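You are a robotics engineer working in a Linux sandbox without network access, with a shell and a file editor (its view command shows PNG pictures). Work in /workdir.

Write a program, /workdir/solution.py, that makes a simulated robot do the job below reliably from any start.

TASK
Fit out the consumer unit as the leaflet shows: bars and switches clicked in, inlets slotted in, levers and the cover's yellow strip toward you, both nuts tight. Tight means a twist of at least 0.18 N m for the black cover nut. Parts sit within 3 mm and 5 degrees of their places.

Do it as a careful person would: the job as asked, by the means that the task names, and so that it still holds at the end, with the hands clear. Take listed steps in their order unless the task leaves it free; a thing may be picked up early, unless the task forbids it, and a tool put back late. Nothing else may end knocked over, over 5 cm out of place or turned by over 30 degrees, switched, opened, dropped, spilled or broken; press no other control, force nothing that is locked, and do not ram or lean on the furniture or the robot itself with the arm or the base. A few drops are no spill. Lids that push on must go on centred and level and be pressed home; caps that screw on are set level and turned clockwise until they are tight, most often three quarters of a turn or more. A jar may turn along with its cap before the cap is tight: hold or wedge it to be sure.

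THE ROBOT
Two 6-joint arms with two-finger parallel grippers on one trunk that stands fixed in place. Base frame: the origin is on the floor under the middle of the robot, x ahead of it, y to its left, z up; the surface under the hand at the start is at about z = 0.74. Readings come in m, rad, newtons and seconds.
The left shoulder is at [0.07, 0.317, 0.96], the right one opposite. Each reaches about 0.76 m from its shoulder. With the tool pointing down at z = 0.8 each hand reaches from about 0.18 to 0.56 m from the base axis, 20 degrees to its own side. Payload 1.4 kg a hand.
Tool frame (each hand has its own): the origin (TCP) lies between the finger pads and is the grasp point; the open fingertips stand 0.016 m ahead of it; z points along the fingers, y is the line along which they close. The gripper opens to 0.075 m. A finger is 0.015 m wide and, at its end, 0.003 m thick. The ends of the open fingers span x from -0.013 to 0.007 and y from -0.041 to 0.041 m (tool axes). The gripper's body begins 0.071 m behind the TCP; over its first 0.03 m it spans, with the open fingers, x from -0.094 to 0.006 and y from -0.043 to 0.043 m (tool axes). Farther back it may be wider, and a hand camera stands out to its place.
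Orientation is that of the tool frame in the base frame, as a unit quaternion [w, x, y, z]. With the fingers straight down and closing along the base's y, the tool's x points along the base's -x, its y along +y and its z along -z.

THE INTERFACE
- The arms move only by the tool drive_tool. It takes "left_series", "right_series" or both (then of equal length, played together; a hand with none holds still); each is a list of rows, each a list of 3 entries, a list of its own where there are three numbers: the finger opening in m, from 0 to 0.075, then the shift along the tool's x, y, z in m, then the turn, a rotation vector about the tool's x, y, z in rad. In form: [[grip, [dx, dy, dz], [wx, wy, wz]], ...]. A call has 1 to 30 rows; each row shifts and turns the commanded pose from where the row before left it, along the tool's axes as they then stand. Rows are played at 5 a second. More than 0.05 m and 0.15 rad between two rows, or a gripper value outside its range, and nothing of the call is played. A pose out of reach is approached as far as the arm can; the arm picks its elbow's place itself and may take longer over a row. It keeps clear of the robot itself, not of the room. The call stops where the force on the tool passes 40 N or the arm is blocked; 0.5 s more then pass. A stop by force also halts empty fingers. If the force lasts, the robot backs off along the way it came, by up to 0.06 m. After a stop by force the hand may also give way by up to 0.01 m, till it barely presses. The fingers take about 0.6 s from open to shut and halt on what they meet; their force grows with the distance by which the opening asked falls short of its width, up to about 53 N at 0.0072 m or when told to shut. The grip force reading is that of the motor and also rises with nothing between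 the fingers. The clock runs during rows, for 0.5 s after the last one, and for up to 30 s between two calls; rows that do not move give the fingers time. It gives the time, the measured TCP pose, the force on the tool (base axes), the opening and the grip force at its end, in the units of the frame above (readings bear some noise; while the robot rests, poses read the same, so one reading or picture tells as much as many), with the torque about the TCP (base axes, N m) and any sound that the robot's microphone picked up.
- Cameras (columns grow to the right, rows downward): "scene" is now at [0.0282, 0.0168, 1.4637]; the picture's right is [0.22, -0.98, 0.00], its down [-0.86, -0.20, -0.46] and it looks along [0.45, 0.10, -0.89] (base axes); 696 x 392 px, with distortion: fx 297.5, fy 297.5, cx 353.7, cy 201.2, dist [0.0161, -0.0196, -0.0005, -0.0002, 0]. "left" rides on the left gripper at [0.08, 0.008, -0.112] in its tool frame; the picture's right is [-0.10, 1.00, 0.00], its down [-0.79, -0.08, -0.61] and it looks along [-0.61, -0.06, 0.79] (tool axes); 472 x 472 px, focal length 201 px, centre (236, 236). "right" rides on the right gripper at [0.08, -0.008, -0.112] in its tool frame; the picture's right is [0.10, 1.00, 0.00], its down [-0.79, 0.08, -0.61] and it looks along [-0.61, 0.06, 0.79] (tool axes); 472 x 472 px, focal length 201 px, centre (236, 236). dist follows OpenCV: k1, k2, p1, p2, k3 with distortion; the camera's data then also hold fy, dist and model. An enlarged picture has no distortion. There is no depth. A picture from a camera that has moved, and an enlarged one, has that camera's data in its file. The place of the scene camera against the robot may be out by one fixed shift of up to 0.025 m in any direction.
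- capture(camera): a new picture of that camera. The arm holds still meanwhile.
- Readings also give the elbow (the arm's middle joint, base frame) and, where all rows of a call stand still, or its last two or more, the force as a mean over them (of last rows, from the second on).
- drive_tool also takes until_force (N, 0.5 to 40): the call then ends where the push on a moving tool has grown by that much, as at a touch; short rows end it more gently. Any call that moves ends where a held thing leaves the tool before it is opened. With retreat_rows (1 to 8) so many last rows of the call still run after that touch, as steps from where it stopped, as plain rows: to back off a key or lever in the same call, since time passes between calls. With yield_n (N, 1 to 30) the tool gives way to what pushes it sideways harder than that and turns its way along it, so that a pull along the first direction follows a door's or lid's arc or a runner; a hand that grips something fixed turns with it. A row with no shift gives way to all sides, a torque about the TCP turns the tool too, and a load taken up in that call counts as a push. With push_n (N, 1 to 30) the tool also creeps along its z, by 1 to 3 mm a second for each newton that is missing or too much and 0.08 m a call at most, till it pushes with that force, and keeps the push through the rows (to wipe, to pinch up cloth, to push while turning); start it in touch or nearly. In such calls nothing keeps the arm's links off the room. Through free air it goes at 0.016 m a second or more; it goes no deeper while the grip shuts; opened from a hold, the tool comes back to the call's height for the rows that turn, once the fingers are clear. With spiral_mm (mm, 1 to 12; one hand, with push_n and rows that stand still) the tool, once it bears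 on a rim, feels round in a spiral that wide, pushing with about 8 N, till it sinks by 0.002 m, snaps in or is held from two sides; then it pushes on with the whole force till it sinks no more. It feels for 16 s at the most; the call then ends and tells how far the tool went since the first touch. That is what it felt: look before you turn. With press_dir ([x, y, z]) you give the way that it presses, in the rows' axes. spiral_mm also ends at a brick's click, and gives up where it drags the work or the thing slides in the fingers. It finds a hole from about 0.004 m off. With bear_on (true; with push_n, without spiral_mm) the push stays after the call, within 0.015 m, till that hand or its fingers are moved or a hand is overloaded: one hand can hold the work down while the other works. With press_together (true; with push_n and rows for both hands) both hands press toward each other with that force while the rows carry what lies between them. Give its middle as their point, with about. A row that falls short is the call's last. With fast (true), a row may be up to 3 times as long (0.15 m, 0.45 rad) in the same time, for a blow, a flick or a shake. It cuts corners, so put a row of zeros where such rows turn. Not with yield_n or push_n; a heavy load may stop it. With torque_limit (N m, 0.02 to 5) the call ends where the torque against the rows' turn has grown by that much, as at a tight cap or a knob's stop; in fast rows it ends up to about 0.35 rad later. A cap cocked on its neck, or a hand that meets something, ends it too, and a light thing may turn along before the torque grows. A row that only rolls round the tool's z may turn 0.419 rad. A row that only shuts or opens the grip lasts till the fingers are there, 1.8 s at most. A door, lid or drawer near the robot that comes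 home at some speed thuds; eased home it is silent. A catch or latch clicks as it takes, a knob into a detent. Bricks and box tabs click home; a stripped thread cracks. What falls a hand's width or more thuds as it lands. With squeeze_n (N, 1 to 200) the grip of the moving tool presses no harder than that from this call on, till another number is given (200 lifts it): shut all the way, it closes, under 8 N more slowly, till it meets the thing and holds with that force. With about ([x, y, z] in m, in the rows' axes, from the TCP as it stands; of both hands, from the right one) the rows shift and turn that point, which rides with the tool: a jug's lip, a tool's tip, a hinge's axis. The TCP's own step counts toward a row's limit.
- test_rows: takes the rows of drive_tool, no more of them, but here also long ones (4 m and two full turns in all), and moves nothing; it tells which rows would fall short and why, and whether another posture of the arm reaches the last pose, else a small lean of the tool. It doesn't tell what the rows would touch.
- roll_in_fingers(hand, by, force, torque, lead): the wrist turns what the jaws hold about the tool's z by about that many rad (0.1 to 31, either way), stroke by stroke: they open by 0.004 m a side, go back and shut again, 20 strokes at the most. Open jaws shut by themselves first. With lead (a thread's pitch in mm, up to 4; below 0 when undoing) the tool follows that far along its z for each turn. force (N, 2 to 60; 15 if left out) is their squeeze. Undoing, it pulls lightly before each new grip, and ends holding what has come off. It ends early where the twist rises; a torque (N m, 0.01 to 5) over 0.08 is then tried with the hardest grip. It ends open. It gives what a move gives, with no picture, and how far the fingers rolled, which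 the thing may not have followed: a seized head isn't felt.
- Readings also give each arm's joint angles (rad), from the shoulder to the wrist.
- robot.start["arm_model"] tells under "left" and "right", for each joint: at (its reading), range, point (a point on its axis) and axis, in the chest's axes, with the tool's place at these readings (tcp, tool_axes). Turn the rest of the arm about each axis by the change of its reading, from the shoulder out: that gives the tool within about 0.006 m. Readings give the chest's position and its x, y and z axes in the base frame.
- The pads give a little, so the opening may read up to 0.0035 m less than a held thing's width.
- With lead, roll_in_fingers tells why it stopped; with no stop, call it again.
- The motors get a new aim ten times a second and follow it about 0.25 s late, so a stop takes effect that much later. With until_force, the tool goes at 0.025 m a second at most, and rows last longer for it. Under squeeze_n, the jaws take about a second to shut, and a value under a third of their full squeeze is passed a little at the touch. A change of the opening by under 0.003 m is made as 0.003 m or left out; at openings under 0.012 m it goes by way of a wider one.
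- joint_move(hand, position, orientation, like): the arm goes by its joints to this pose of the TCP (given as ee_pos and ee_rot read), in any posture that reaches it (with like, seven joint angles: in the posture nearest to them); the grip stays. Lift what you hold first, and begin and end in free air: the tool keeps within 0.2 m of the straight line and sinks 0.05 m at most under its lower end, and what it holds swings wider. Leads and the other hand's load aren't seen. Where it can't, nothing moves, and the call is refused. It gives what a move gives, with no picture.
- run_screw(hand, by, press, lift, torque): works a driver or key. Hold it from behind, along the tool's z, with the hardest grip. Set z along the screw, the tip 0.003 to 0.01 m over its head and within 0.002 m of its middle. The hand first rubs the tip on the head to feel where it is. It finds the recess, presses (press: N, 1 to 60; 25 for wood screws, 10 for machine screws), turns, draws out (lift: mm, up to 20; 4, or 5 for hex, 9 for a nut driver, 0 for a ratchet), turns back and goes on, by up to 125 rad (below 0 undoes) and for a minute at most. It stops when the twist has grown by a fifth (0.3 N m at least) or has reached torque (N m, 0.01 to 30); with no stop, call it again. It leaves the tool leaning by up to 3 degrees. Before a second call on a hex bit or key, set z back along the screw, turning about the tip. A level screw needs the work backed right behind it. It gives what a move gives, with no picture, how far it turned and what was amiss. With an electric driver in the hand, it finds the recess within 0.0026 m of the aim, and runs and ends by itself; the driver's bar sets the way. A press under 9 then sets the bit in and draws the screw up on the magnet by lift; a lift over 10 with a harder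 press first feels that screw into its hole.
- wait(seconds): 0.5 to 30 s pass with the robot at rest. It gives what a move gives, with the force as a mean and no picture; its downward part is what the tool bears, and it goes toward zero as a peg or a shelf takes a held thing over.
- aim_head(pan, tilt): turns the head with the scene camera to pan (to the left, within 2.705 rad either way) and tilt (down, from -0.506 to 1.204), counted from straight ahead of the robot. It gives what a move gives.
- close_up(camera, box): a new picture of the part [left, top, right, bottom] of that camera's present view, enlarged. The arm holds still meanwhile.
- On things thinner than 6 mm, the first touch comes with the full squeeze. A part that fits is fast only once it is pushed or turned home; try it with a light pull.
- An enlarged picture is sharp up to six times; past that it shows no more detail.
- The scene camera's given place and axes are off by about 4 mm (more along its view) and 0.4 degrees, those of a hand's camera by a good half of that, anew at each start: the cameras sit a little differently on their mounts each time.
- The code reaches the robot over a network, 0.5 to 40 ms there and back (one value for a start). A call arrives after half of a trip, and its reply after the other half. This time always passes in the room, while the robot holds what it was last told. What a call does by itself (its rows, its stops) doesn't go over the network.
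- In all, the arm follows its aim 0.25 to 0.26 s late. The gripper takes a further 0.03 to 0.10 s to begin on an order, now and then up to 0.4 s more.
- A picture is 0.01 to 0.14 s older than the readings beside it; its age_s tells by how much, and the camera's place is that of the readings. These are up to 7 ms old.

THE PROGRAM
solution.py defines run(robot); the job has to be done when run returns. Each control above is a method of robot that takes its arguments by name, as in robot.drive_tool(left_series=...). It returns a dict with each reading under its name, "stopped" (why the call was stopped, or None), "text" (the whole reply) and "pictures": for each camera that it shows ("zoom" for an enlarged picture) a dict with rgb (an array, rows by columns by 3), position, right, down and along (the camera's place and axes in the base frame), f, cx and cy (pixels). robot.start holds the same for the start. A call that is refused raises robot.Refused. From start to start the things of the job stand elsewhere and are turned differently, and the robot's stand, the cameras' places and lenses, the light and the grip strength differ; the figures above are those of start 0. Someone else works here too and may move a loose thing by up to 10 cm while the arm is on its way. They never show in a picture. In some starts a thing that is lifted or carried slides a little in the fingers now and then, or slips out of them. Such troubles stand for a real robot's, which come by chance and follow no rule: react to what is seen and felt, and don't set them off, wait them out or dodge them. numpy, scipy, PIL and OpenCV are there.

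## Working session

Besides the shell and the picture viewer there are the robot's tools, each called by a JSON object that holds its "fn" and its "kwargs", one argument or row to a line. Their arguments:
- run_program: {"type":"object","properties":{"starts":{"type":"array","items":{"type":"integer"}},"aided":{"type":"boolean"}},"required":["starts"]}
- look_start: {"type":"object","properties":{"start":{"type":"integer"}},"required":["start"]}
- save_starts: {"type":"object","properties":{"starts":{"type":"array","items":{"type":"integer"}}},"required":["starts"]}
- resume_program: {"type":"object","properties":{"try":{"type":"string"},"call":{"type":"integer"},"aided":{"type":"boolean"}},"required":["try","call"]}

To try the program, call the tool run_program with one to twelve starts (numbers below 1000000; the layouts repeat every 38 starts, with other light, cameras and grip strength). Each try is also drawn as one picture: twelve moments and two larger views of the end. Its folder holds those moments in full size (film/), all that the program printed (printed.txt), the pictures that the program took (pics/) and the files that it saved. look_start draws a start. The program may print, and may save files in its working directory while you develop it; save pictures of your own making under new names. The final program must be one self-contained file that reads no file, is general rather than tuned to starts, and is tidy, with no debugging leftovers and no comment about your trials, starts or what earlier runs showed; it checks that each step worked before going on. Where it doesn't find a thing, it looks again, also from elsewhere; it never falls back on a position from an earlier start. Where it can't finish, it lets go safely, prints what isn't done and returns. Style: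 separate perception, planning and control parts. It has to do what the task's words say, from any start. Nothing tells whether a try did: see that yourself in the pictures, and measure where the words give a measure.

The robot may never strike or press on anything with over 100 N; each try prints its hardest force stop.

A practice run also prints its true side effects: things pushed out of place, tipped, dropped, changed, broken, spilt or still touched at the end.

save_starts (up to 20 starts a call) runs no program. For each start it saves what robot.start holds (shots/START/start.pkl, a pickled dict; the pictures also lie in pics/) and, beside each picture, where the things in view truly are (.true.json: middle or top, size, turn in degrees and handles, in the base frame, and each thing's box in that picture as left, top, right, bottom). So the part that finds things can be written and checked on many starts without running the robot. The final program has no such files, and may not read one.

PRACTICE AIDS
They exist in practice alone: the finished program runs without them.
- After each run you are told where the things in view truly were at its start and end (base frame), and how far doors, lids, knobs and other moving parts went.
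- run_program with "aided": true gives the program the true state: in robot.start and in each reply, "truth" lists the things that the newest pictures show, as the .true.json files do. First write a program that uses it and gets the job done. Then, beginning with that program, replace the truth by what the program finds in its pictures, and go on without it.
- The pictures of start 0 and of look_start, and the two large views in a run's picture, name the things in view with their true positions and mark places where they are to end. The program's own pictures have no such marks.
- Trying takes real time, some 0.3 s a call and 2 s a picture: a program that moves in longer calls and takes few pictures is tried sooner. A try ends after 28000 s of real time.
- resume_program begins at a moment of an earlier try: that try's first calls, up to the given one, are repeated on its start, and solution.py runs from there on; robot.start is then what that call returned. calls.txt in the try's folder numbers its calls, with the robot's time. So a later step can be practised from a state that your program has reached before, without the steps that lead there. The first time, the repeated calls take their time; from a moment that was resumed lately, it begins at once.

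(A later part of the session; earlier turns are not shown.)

View /tmp/m.png

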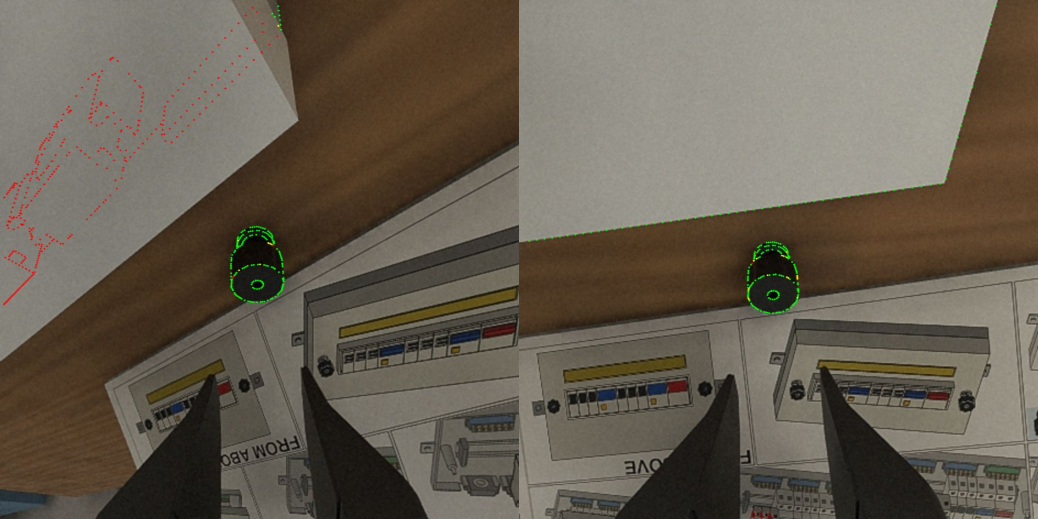

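```bash
cd /workdir; wc -l dev/src/*.py dev/devlib.py; cat dev/build.sh; cat dev/exp11.py; cat dev/exp8.py
```

```text
# NOTES (dev only)
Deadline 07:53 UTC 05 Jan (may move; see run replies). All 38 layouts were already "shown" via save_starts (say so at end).
Leaflet order: 2) bars L->R green, blue, blue (front holders, screws up) 3) 4 inlets (back slots) 4) red main (slots1-2)+RCD (3-4)
5) 3 breakers 6) RCD 7) 3 breakers 8) cover (yellow strip toward robot) 9) 2 nuts on posts. Levers toward robot.
Truth lists only 16 things (no nuts, no base, only one of the 2 blue bars). shots/N = saved starts 0..39; dev/truth.py; dev/mont.py (montage).
Bars nearly always lie on side; wide switches mostly on side; breakers upright yaw -137..-47; inlets upright any yaw; cover any yaw, right side.
Parts lie up to 0.76 m from the left shoulder (top-down reach ~0.55) -> tilted grasps needed. Table z=0.74, always wood.
   172 dev/src/a_geom.py
   113 dev/src/b_shapes.py
   117 dev/src/c_models.py
   271 dev/src/d_vision.py
   273 dev/src/e_detect.py
   109 dev/src/f_track.py
    85 dev/src/g_world.py
   346 dev/src/h_plan.py
   269 dev/src/i_arm.py
   397 dev/src/j_job.py
    52 dev/devlib.py
  2204 total
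#!/bin/bash
# usage: build.sh [exp file]   (dev build with logging)
cd /workdir; cat dev/src/*.py dev/devlib.py ${1:+dev/$1} > solution.py; python3 -m py_compile solution.py; rm -rf __pycache__

def run(robot):
  job,step,move=restore(robot,'029_start27',57); arm=job.arm; R=job.robot
  try:
    seat=move.target; T=raised(seat,step.mouth)
    for side in (1,-1,1,-1):
      for x,z,a in ((-1.2, 11, 12), (-1.2, 0, 12), (4, -1, 12), (4,-2.5,6), (3.5, -4, 0), (0, -9, 0)):
        P=T@pose((side*x*MM,0,z*MM),rot(side*a*DEG*EY))
        if z>5: job.carry(raised(T,0.012)); job.hover(P,1.2*MM)
        else: job.carry(P,speed=0.15,touching=True)
        e=err(T,arm.held_pose); job.look(); say('st',side,x,z,a,e,err(T,arm.held_pose)[:3],arm.force)
  except Exception: say(traceback.format_exc())
  finish()

def run(robot):
  job=Job(Spy(robot))
  try:
    job.begin()
    for k in (range(19) if 'start27' not in os.getcwd() else range(3,19)):
        job.bring(job.steps[k])
    job.use(None)
    checkpoint(job,'end')
  except Exception: say(traceback.format_exc())
  finish()
```

```bash
cd /workdir/dev; cat src/a_geom.py src/b_shapes.py src/c_models.py
```

```text
"""Fits out a consumer unit with two arms: bars, inlets, switches, cover and nuts.

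The file has five parts: geometry, models of the things, perception, planning, control.
Poses are 4 x 4 matrices; lengths are in metres unless a model table says millimetres.
"""
import collections
import copy
import functools
import itertools

import cv2
import numpy as np
from scipy.spatial import ConvexHull
from scipy.spatial.transform import Rotation

# ======================================================================================
# Geometry and arm kinematics
# ======================================================================================

DEG = np.pi / 180
MM = 1e-3
EX, EY, EZ = np.eye(3)
HANDS = ("left", "right")
TABLE_Z = 0.74


def unit(v):
    v = np.asarray(v, float)
    return v / np.maximum(np.linalg.norm(v, axis=-1, keepdims=True), 1e-12)


def rot(vector):
    return Rotation.from_rotvec(np.array(vector, float)).as_matrix()


def rotvec(matrix):
    return Rotation.from_matrix(matrix[..., :3, :3]).as_rotvec()


def pose(position=(0, 0, 0), rotation=np.eye(3)):
    position, rotation = np.asarray(position, float), np.asarray(rotation, float)
    T = np.zeros(np.broadcast_shapes(position.shape[:-1], rotation.shape[:-2]) + (4, 4))
    T[..., :3, :3], T[..., :3, 3], T[..., 3, 3] = rotation, position, 1
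    return T


def inv(T):
    R = np.swapaxes(T[..., :3, :3], -1, -2)
    return pose(-(R @ T[..., :3, 3:])[..., 0], R)


def apply(T, points):
    return np.asarray(points, float) @ T[:3, :3].T + T[:3, 3]


def shifted(T, shift):
    """T moved by a vector that is given in the outer frame."""
    return pose(shift) @ T


def turned(T, vector, about=None):
    """T turned by a rotation vector about a point, both given in the outer frame."""
    about = T[:3, 3] if about is None else np.asarray(about, float)
    R = rot(vector)
    return pose(about - R @ about, R) @ T


def between(A, B, fractions):
    """Poses on the straight way from A to B."""
    s = np.asarray(fractions, float)[..., None]
    turn = rotvec(B[:3, :3] @ A[:3, :3].T)
    return pose(A[:3, 3] + s * (B[:3, 3] - A[:3, 3]), rot(s * turn) @ A[:3, :3])


def gap(A, B):
    """Distance and angle between two poses."""
    return (float(np.linalg.norm(A[:3, 3] - B[:3, 3])),
            float(np.linalg.norm(rotvec(A[:3, :3] @ B[:3, :3].T))))


def wrap(angle):
    return (angle + np.pi) % (2 * np.pi) - np.pi


class Kinematics:
    """Closed-form kinematics of one arm, for whole arrays of poses or joint angles at once.

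    The six angles are: swing, shoulder, elbow, wrist pitch, wrist yaw, roll. With all of them
    at zero the upper arm is upright, and forearm and tool point ahead.
    """
    SHOULDER_OUT, UPPER, FORE, FORE_UP, WRIST = 0.02, 0.264, 0.245, 0.06, 0.074
    WRIST_IN_TOOL = np.array([-0.044, 0.0, -0.1663])
    TOOL_AT_ZERO = np.array([[0.0, 0, 1], [0, 1, 0], [-1, 0, 0]])
    STIFFNESS = np.array([80.0, 80, 80, 10, 10, 10])
    JOINTS = [0, 1, 3, 4, 5, 6]
    READING_AT_ZERO = np.array([0, 0, np.pi / 2, 0, np.pi / 2, 0])

    def __init__(self, hand, arm_model, chest):
        self.sign = np.array([-1, 1, 1, 1, 1, -1] if hand == "left" else [1, 1, 1, 1, -1, 1])
        self.camera_skew = 0.1 if hand == "left" else -0.1
        points = np.array(arm_model["point"]) + chest
        self.root = np.array([points[0, 0], points[0, 1], points[1, 2]])
        ends = self.from_reading(np.array(arm_model["range"]).T)
        self.low, self.high = ends.min(0), ends.max(0)

    def from_reading(self, reading):
        return (np.asarray(reading)[..., self.JOINTS] - self.READING_AT_ZERO) * self.sign

    def chain(self, q):
        """Points on the six joints, their axes, and the tool's pose."""
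        q = np.asarray(q, float)
        axes_at_zero = (EZ, EY, EY, EY, EZ, EX)
        links = (self.SHOULDER_OUT * EX, self.UPPER * EZ, self.FORE * EX + self.FORE_UP * EZ,
                 self.WRIST * EX, 0 * EX, -self.TOOL_AT_ZERO @ self.WRIST_IN_TOOL)
        R = np.broadcast_to(np.eye(3), q.shape[:-1] + (3, 3))
        p = np.broadcast_to(self.root, q.shape[:-1] + (3,))
        points, axes = [], []
        for j in range(6):
            points.append(p)
            axes.append(R @ axes_at_zero[j])
            R = R @ rot(q[..., j, None].reshape(-1, 1) * axes_at_zero[j]).reshape(R.shape)
            p = p + R @ links[j]
        return np.stack(points, -2), np.stack(axes, -2), pose(p, R @ self.TOOL_AT_ZERO)

    def forward(self, q):
        return self.chain(q)[2]

    def bend(self, q):
        """The elbow's angle from straight."""
        return q[..., 2] + np.pi / 2 - np.arctan2(self.FORE_UP, self.FORE)

    def jacobian(self, q):
        """Shift and turn of the tool for a unit turn of each joint."""
        points, axes, T = self.chain(q)
        return np.vstack([np.cross(axes, T[:3, 3] - points).T, axes.T])

    def weight_torques(self, q):
        """The torques that the arm's own weight puts on its joints."""
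        points, axes, T = self.chain(q)
        weights = ((15, points[1:3].mean(0), 1), (15, (points[2] + 2 * points[3]) / 3, 2),
                   (4, points[4] + 0.04 * axes[4], 3), (8, apply(T, (-0.04, 0, -0.09)), 5))
        return sum((np.cross(place - points, -weight * EZ) * axes).sum(1) * (np.arange(6) <= link)
                   for weight, place, link in weights)

    def give(self, q, point):
        """How far each joint gives for a newton along x, y and z at a point of the tool."""
        points, axes, T = self.chain(q)
        return np.cross(axes, apply(T, point) - points) / self.STIFFNESS[:, None]

    def inverse(self, T, offsets=0.0):
        """Joint angles, less offsets, for tool poses, and how far (rad) they keep from the nearest limit."""
        R = T[..., :3, :3]
        wrist = T[..., :3, 3] + R @ self.WRIST_IN_TOOL - self.root
        swing = np.arctan2(wrist[..., 1], wrist[..., 0])
        zero = np.zeros_like(swing)
        out = np.stack([np.cos(swing), np.sin(swing), zero], -1)
        side = np.stack([-np.sin(swing), np.cos(swing), zero], -1)
        z = R[..., 2]
        pitch = np.arctan2(-z[..., 2], (z * out).sum(-1))
        yaw = np.arcsin(np.clip((z * side).sum(-1), -1, 1))
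        down = -(out * np.sin(pitch)[..., None] + EZ * np.cos(pitch)[..., None])
        roll = np.arctan2(-(R[..., 1] * down).sum(-1), (R[..., 0] * down).sum(-1))
        r = np.hypot(wrist[..., 0], wrist[..., 1]) - self.SHOULDER_OUT - self.WRIST * np.cos(pitch)
        h = wrist[..., 2] + self.WRIST * np.sin(pitch)
        fore = np.hypot(self.FORE, self.FORE_UP)
        cosine = (r * r + h * h - self.UPPER ** 2 - fore ** 2) / (2 * self.UPPER * fore)
        bend = np.arccos(np.clip(cosine, -1, 1))
        shoulder = np.arctan2(r, h) - np.arctan2(fore * np.sin(bend), self.UPPER + fore * np.cos(bend))
        elbow = bend - np.pi / 2 + np.arctan2(self.FORE_UP, self.FORE)
        q = np.stack([swing, shoulder, elbow, wrap(pitch - shoulder - elbow), yaw, roll], -1) - offsets
        room = np.minimum(np.minimum(q - self.low, self.high - q).min(-1), bend / 2)
        return q, np.where(np.abs(cosine) <= 1, room, np.minimum(room, 1 - np.abs(cosine)))


# ======================================================================================
# Models: every thing is a union of coloured convex solids
# ======================================================================================

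WOOD, WHITE, GREY, SLATE = (140, 96, 60), (215, 210, 202), (160, 160, 156), (72, 72, 73)
BLACK, STEEL, BRASS, YELLOW = (45, 44, 44), (135, 130, 120), (150, 108, 30), (215, 175, 50)
BLUE, GREEN, RED, SOOT = (52, 100, 175), (50, 135, 55), (190, 45, 40), (12, 12, 12)


class Solid:
    """A convex solid through rings of points (mm), which run anticlockwise, lowest first."""

    def __init__(self, rings, colour, smooth=False, sharp=True):
        self.rings = np.array(rings, float)
        self.colour, self.smooth = colour, smooth
        self.sharp = sharp  # whether its edges are exact and steady enough to be fitted

    def moved(self, shift=(0, 0, 0), turn=(0, 0, 0)):
        return Solid(self.rings @ rot(turn).T + shift, self.colour, self.smooth, self.sharp)

    def faces_and_edges(self):
        """Planes (normal, offset), and edges (two ends, two face normals, smooth or not)."""
        V = self.rings * MM
        ahead = np.roll(V, -1, 1)
        sides = unit(np.cross(ahead[1:] - V[:-1], V[1:] - ahead[:-1]))
        caps = unit(np.cross(V, ahead).sum(1))[[0, -1]] * [[-1], [1]]
        normals = np.vstack([caps, sides.reshape(-1, 3)])
        planes = np.column_stack([normals, (V.reshape(-1, 3) @ normals.T).max(0)])
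        count = V.shape[1]
        layers = np.concatenate([np.tile(caps[0], (1, count, 1)), sides, np.tile(caps[1], (1, count, 1))])
        around = np.stack([V, ahead, layers[:-1], layers[1:]], 2).reshape(-1, 4, 3)
        upward = np.stack([V[:-1], V[1:], sides, np.roll(sides, 1, 1)], 2).reshape(-1, 4, 3)
        smooth = np.r_[np.zeros(len(around), bool), np.full(len(upward), self.smooth)]
        return planes, np.concatenate([around, upward]), smooth


def rect(x, y, z):
    """A level rectangle; x and y are half sizes or (from, to) pairs."""
    (x0, x1), (y0, y1) = (sorted(v) if np.ndim(v) else (-v, v) for v in (x, y))
    return [(x0, y0, z), (x1, y0, z), (x1, y1, z), (x0, y1, z)]


def box(x, y, z, colour, sharp=True):
    return Solid([rect(x, y, z[0]), rect(x, y, z[1])], colour, sharp=sharp)


def cylinder(x, y, radius, z, colour, sharp=True, sides=14):
    angles = np.arange(sides) * 2 * np.pi / sides
    radius = radius * (1 + np.pi ** 2 / (3 * sides ** 2))
    rings = [[(x + radius * np.cos(a), y + radius * np.sin(a), h) for a in angles] for h in z]
    return Solid(rings, colour, smooth=True, sharp=sharp)


class Shape:
    """Solids packed into arrays, with points sampled along their edges."""
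    PLANES, CORNERS = 16, 28

    def __init__(self, solids, spacing=1.5 * MM):
        self.solids = solids
        self.colour = np.array([s.colour for s in solids], float)
        self.sharp = np.array([s.sharp for s in solids])
        self.corners = np.array([np.resize(s.rings * MM, (self.CORNERS, 3)) for s in solids])
        planes, edges, smooth = zip(*(s.faces_and_edges() for s in solids))
        self.planes = np.array([np.resize(p, (self.PLANES, 4)) for p in planes])
        owner = np.repeat(np.arange(len(solids)), [len(e) for e in edges])
        self.edges = np.concatenate(edges)
        lengths = np.linalg.norm(self.edges[:, 1] - self.edges[:, 0], axis=1)
        counts = np.round(lengths / spacing + 0.2).astype(int) * self.sharp[owner]
        order = np.random.default_rng(0).permutation(counts.sum())
        self.edge = np.repeat(np.arange(len(counts)), counts)[order]
        self.fraction = np.concatenate([(np.arange(n) + 0.5) / n for n in counts])[order]
        ends = self.edges[self.edge]
        self.points = ends[:, 0] + self.fraction[:, None] * (ends[:, 1] - ends[:, 0])
        self.directions = unit(ends[:, 1] - ends[:, 0])
        self.normals = ends[:, 2:]
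        self.smooth = np.concatenate(smooth)[self.edge]
        self.owner = owner[self.edge]
        self.low, self.high = self.corners.min((0, 1)), self.corners.max((0, 1))
        self.middle = (self.low + self.high) / 2
        self.radius = np.linalg.norm(self.high - self.low) / 2
        low, high = self.corners.min(1), self.corners.max(1)
        within = ((low[:, None] > low - 0.3 * MM) & (high[:, None] < high + 0.3 * MM)).all(2)
        self.blocks = np.stack([low, high])[:, within.sum(1) == 1]

    def distance(self, points, far):
        """How far points are from the boxes round the solids; only roughly beyond `far`."""
        def from_box(p, low, high):
            beyond = np.maximum(low - p, p - high)
            return np.sqrt((np.maximum(beyond, 0) ** 2).sum(-1)) + np.minimum(beyond.max(-1), 0)

        distance = from_box(points, self.low, self.high)
        close = distance < far
        distance[close] = from_box(points[close, None], *self.blocks).min(-1)
        return distance


class Body:
    """A thing of some kind at a pose."""

    def __init__(self, kind, T):
        self.kind, self.T = kind, T
        self.fixed = kind in ("unit", "leaflet", "trunk")
        self.redness = 0.0  # of a wide switch: how much more red than blue was seen on it

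    @property
    def shape(self):
        return SHAPES[self.kind]

    @property
    def middle(self):
        return apply(self.T, self.shape.middle)


SIDES = (-1, 1)
UPRIGHT_DISC = (np.pi / 2, 0, 0)

# Places in the unit's frame (mm): x runs along the rail to the right, y away from the robot.
FLOOR, RIM, POST_X, POST_TOP, STUD_TOP = 3.5, 21, 138, 52, 69.5
RAIL_SEAT, PITCH, COVER_SEAT, COVER_TOP = 5.5, 18.2, 22.5, 33
THREAD_START, THREAD_PITCH = 60.5, 0.8
BAR_X, BAR_Y = (-80, 0, 80), -66
INLET_X, INLET_Y = (-84, -28, 28, 84), 80.1


def switch_shape(modules, colour):
    """A rail switch standing on its feet, with the lever toward -y."""
    w = 9 * modules - 0.15
    solids = [box(w, 41, (5.6, 44), WHITE), box(w, 22.1, (44, 66), WHITE),
              box(w - 2.1, (-16.7, -10.4), (66, 73), colour), box(w - 2, (-18, 0), (66, 66.4), colour)]
    for s in SIDES:
        foot = (17.8 * s, 41 * s)
        solids.append(Solid([rect(w - 1.5, (20.1 * s, 40 * s), 0), rect(w, foot, 2.5), rect(w, foot, 5.6)], WHITE))
        for x in 18 * (np.arange(modules) - (modules - 1) / 2):
            solids.append(cylinder(x, 32 * s, 3.8, (44, 44.2), STEEL, sharp=False, sides=8))
            solids.append(box((x - 3.9, x + 3.9), (41 * s, 41.2 * s), (20, 30), BLACK))
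    if colour == BLUE:
        solids.append(box((4.2, 12.9), (7.2, 16), (66, 67.6), YELLOW))
    return Shape(solids)


def bar_shape(colour):
    solids = [Solid([rect(29, 5.5, 0), rect(30, 6.5, 1), rect(30, 6.5, 16)], colour), box(28, 3.75, (16, 24), BRASS)]
    for x in 9 * (np.arange(6) - 2.5):
        solids.append(cylinder(x, 0, 2.6, (24, 26), STEEL, sharp=False, sides=8))
        solids.append(cylinder(x, 20, 1.95, (-3.85, 3.85), BLACK, sides=8).moved(turn=UPRIGHT_DISC))
    return Shape(solids, 1.2 * MM)


def inlet_shape():
    return Shape([box(17.3, 6.9, (0, 36), SLATE), box(22, 2, (0, 35), SLATE),
                  cylinder(0, 18, 11.5, (-7.4, 7.4), (190, 180, 170)).moved(turn=UPRIGHT_DISC)], 1.2 * MM)


def nut_shape():
    return Shape([cylinder(0, 0, 12.1, (12.5, 26.4), BLACK), cylinder(0, 0, 9, (0, 2.4), BLACK),
                  cylinder(0, 0, 6.7, (2.4, 12.5), BLACK), cylinder(0, 0, 2.75, (26.4, 26.5), SOOT, sides=8)], MM)


def cover_shape():
    """The cover with its window and the collar round it; the yellow strip lies toward -y."""
    plate, collar = (COVER_TOP - 2.5, COVER_TOP), (COVER_TOP, 46)
    solids = [box(111, (-60, -38), (COVER_TOP, COVER_TOP + 0.2), YELLOW)]
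    for s in SIDES:
        solids += [box(155, (23.5 * s, 95 * s), plate, WHITE), box((111 * s, 155 * s), 23.5, plate, WHITE),
                   box(155, (92 * s, 95 * s), (0, plate[0]), WHITE), box((152 * s, 155 * s), 92, (0, plate[0]), WHITE),
                   box(113.9, (23.5 * s, 26.4 * s), collar, WHITE), box((111 * s, 113.9 * s), 23.5, collar, WHITE),
                   cylinder(POST_X * s, 0, 3.3, (COVER_TOP, COVER_TOP + 0.05), BLACK, sharp=False, sides=8)]
    return Shape(solids, 2.5 * MM)


def pocket(x, y, half_x, half_y, cheek, top, wall, lead):
    """Two U-shaped guides with a lead-in, which take a part by its ends."""
    levels = ((0, FLOOR), (0, top - lead), (lead, top))
    solids = []
    for s in SIDES:
        end = x + s * (half_x + wall)
        across = (y - half_y - wall, y + half_y + wall)
        solids.append(Solid([rect((x + s * (half_x + d), end), across, z) for d, z in levels], GREY))
        for r in SIDES:
            rings = [rect((x + s * cheek, end), (y + r * (half_y + d), y + r * (half_y + wall)), z) for d, z in levels]
            solids.append(Solid(rings, GREY))
    return solids


def unit_shape():
    solids = [box(155, 95, (0, FLOOR), GREY), box(155, (-95, -92.1), (FLOOR, RIM), GREY),
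              box(121, 17.5, (FLOOR, 10.5), STEEL, sharp=False)]
    for s in SIDES:
        stop = [rect((x * s, 118 * s), 22, z) for x, z in ((109.5, FLOOR), (109.5, 25), (112.5, 29.2))]
        solids += [box((152.1 * s, 155 * s), 92.1, (FLOOR, RIM), GREY), Solid(stop, SLATE),
                   box((112 * s, 155 * s), (92.1, 95), (FLOOR, RIM), GREY),
                   box((155 * s, 177 * s), 11.9, (0, FLOOR), GREY),
                   cylinder(POST_X * s, 0, 7, (FLOOR, POST_TOP), GREY),
                   cylinder(POST_X * s, 0, 2.5, (POST_TOP, STUD_TOP), STEEL, sharp=False, sides=8)]
    for x in BAR_X:
        solids += pocket(x, BAR_Y, 30.3, 6.8, 24.4, 9, 2.7, 2.3)
    for x in INLET_X:
        solids += pocket(x, INLET_Y, 22.3, 2.3, 18.3, 27.2, 3.1, 1.8)
    return Shape(solids, 2.5 * MM)


def finger_shape(side):
    """A finger as its hand's camera sees it, in the tool's axes and with the pad at y = 0."""
    levels = ((-62, -94, 4, 30), (-35, -56, 2.5, 20), (-11, -32.5, 1.3, 8), (15, -6.5, 0, 2.5))
    rings = [[(back, side * inner, z), (5, side * inner, z), (5, side * outer, z), (back, side * (inner + 2), z)][::side]
             for z, back, inner, outer in levels]
    return Shape([Solid(rings[k:k + 2], BLACK, sharp=k == 2) for k in range(3)], MM)


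SHAPES = {"finger +": finger_shape(1), "finger -": finger_shape(-1),
          "breaker": switch_shape(1, BLACK), "main switch": switch_shape(2, RED),
          "leakage switch": switch_shape(2, BLUE), "earth bar": bar_shape(GREEN),
          "neutral bar": bar_shape(BLUE), "inlet": inlet_shape(), "nut": nut_shape(),
          "cover": cover_shape(), "unit": unit_shape(),
          "leaflet": Shape([box(210, (0, 2), (0, 305), WHITE)], 2.5 * MM),
          "trunk": Shape([box((-100, 163), 434, (780, 857), BLACK, False), box((-120, 20), 70, (857, 1400), BLACK)], 1)}
WIDE_SWITCHES, BARS = ("main switch", "leakage switch"), ("earth bar", "neutral bar")
SWITCHES = WIDE_SWITCHES + ("breaker",)
WEIGHTS = {"main switch": 2.0, "leakage switch": 2.0, "breaker": 1.1, "earth bar": 0.5, "neutral bar": 0.5,
           "inlet": 0.2, "nut": 0.1, "cover": 2.5}


def resting(kind, up, x=0.0, y=0.0, yaw=0.0):
    """The pose of a thing that rests on the table with this axis up and its middle over x, y."""
    shape = SHAPES[kind]
    R = rot(yaw * EZ) @ Rotation.align_vectors([EZ], [up])[0].as_matrix()
    middle = R @ shape.middle
    return pose((x - middle[0], y - middle[1], TABLE_Z - (shape.corners @ R[2]).min()), R)
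```

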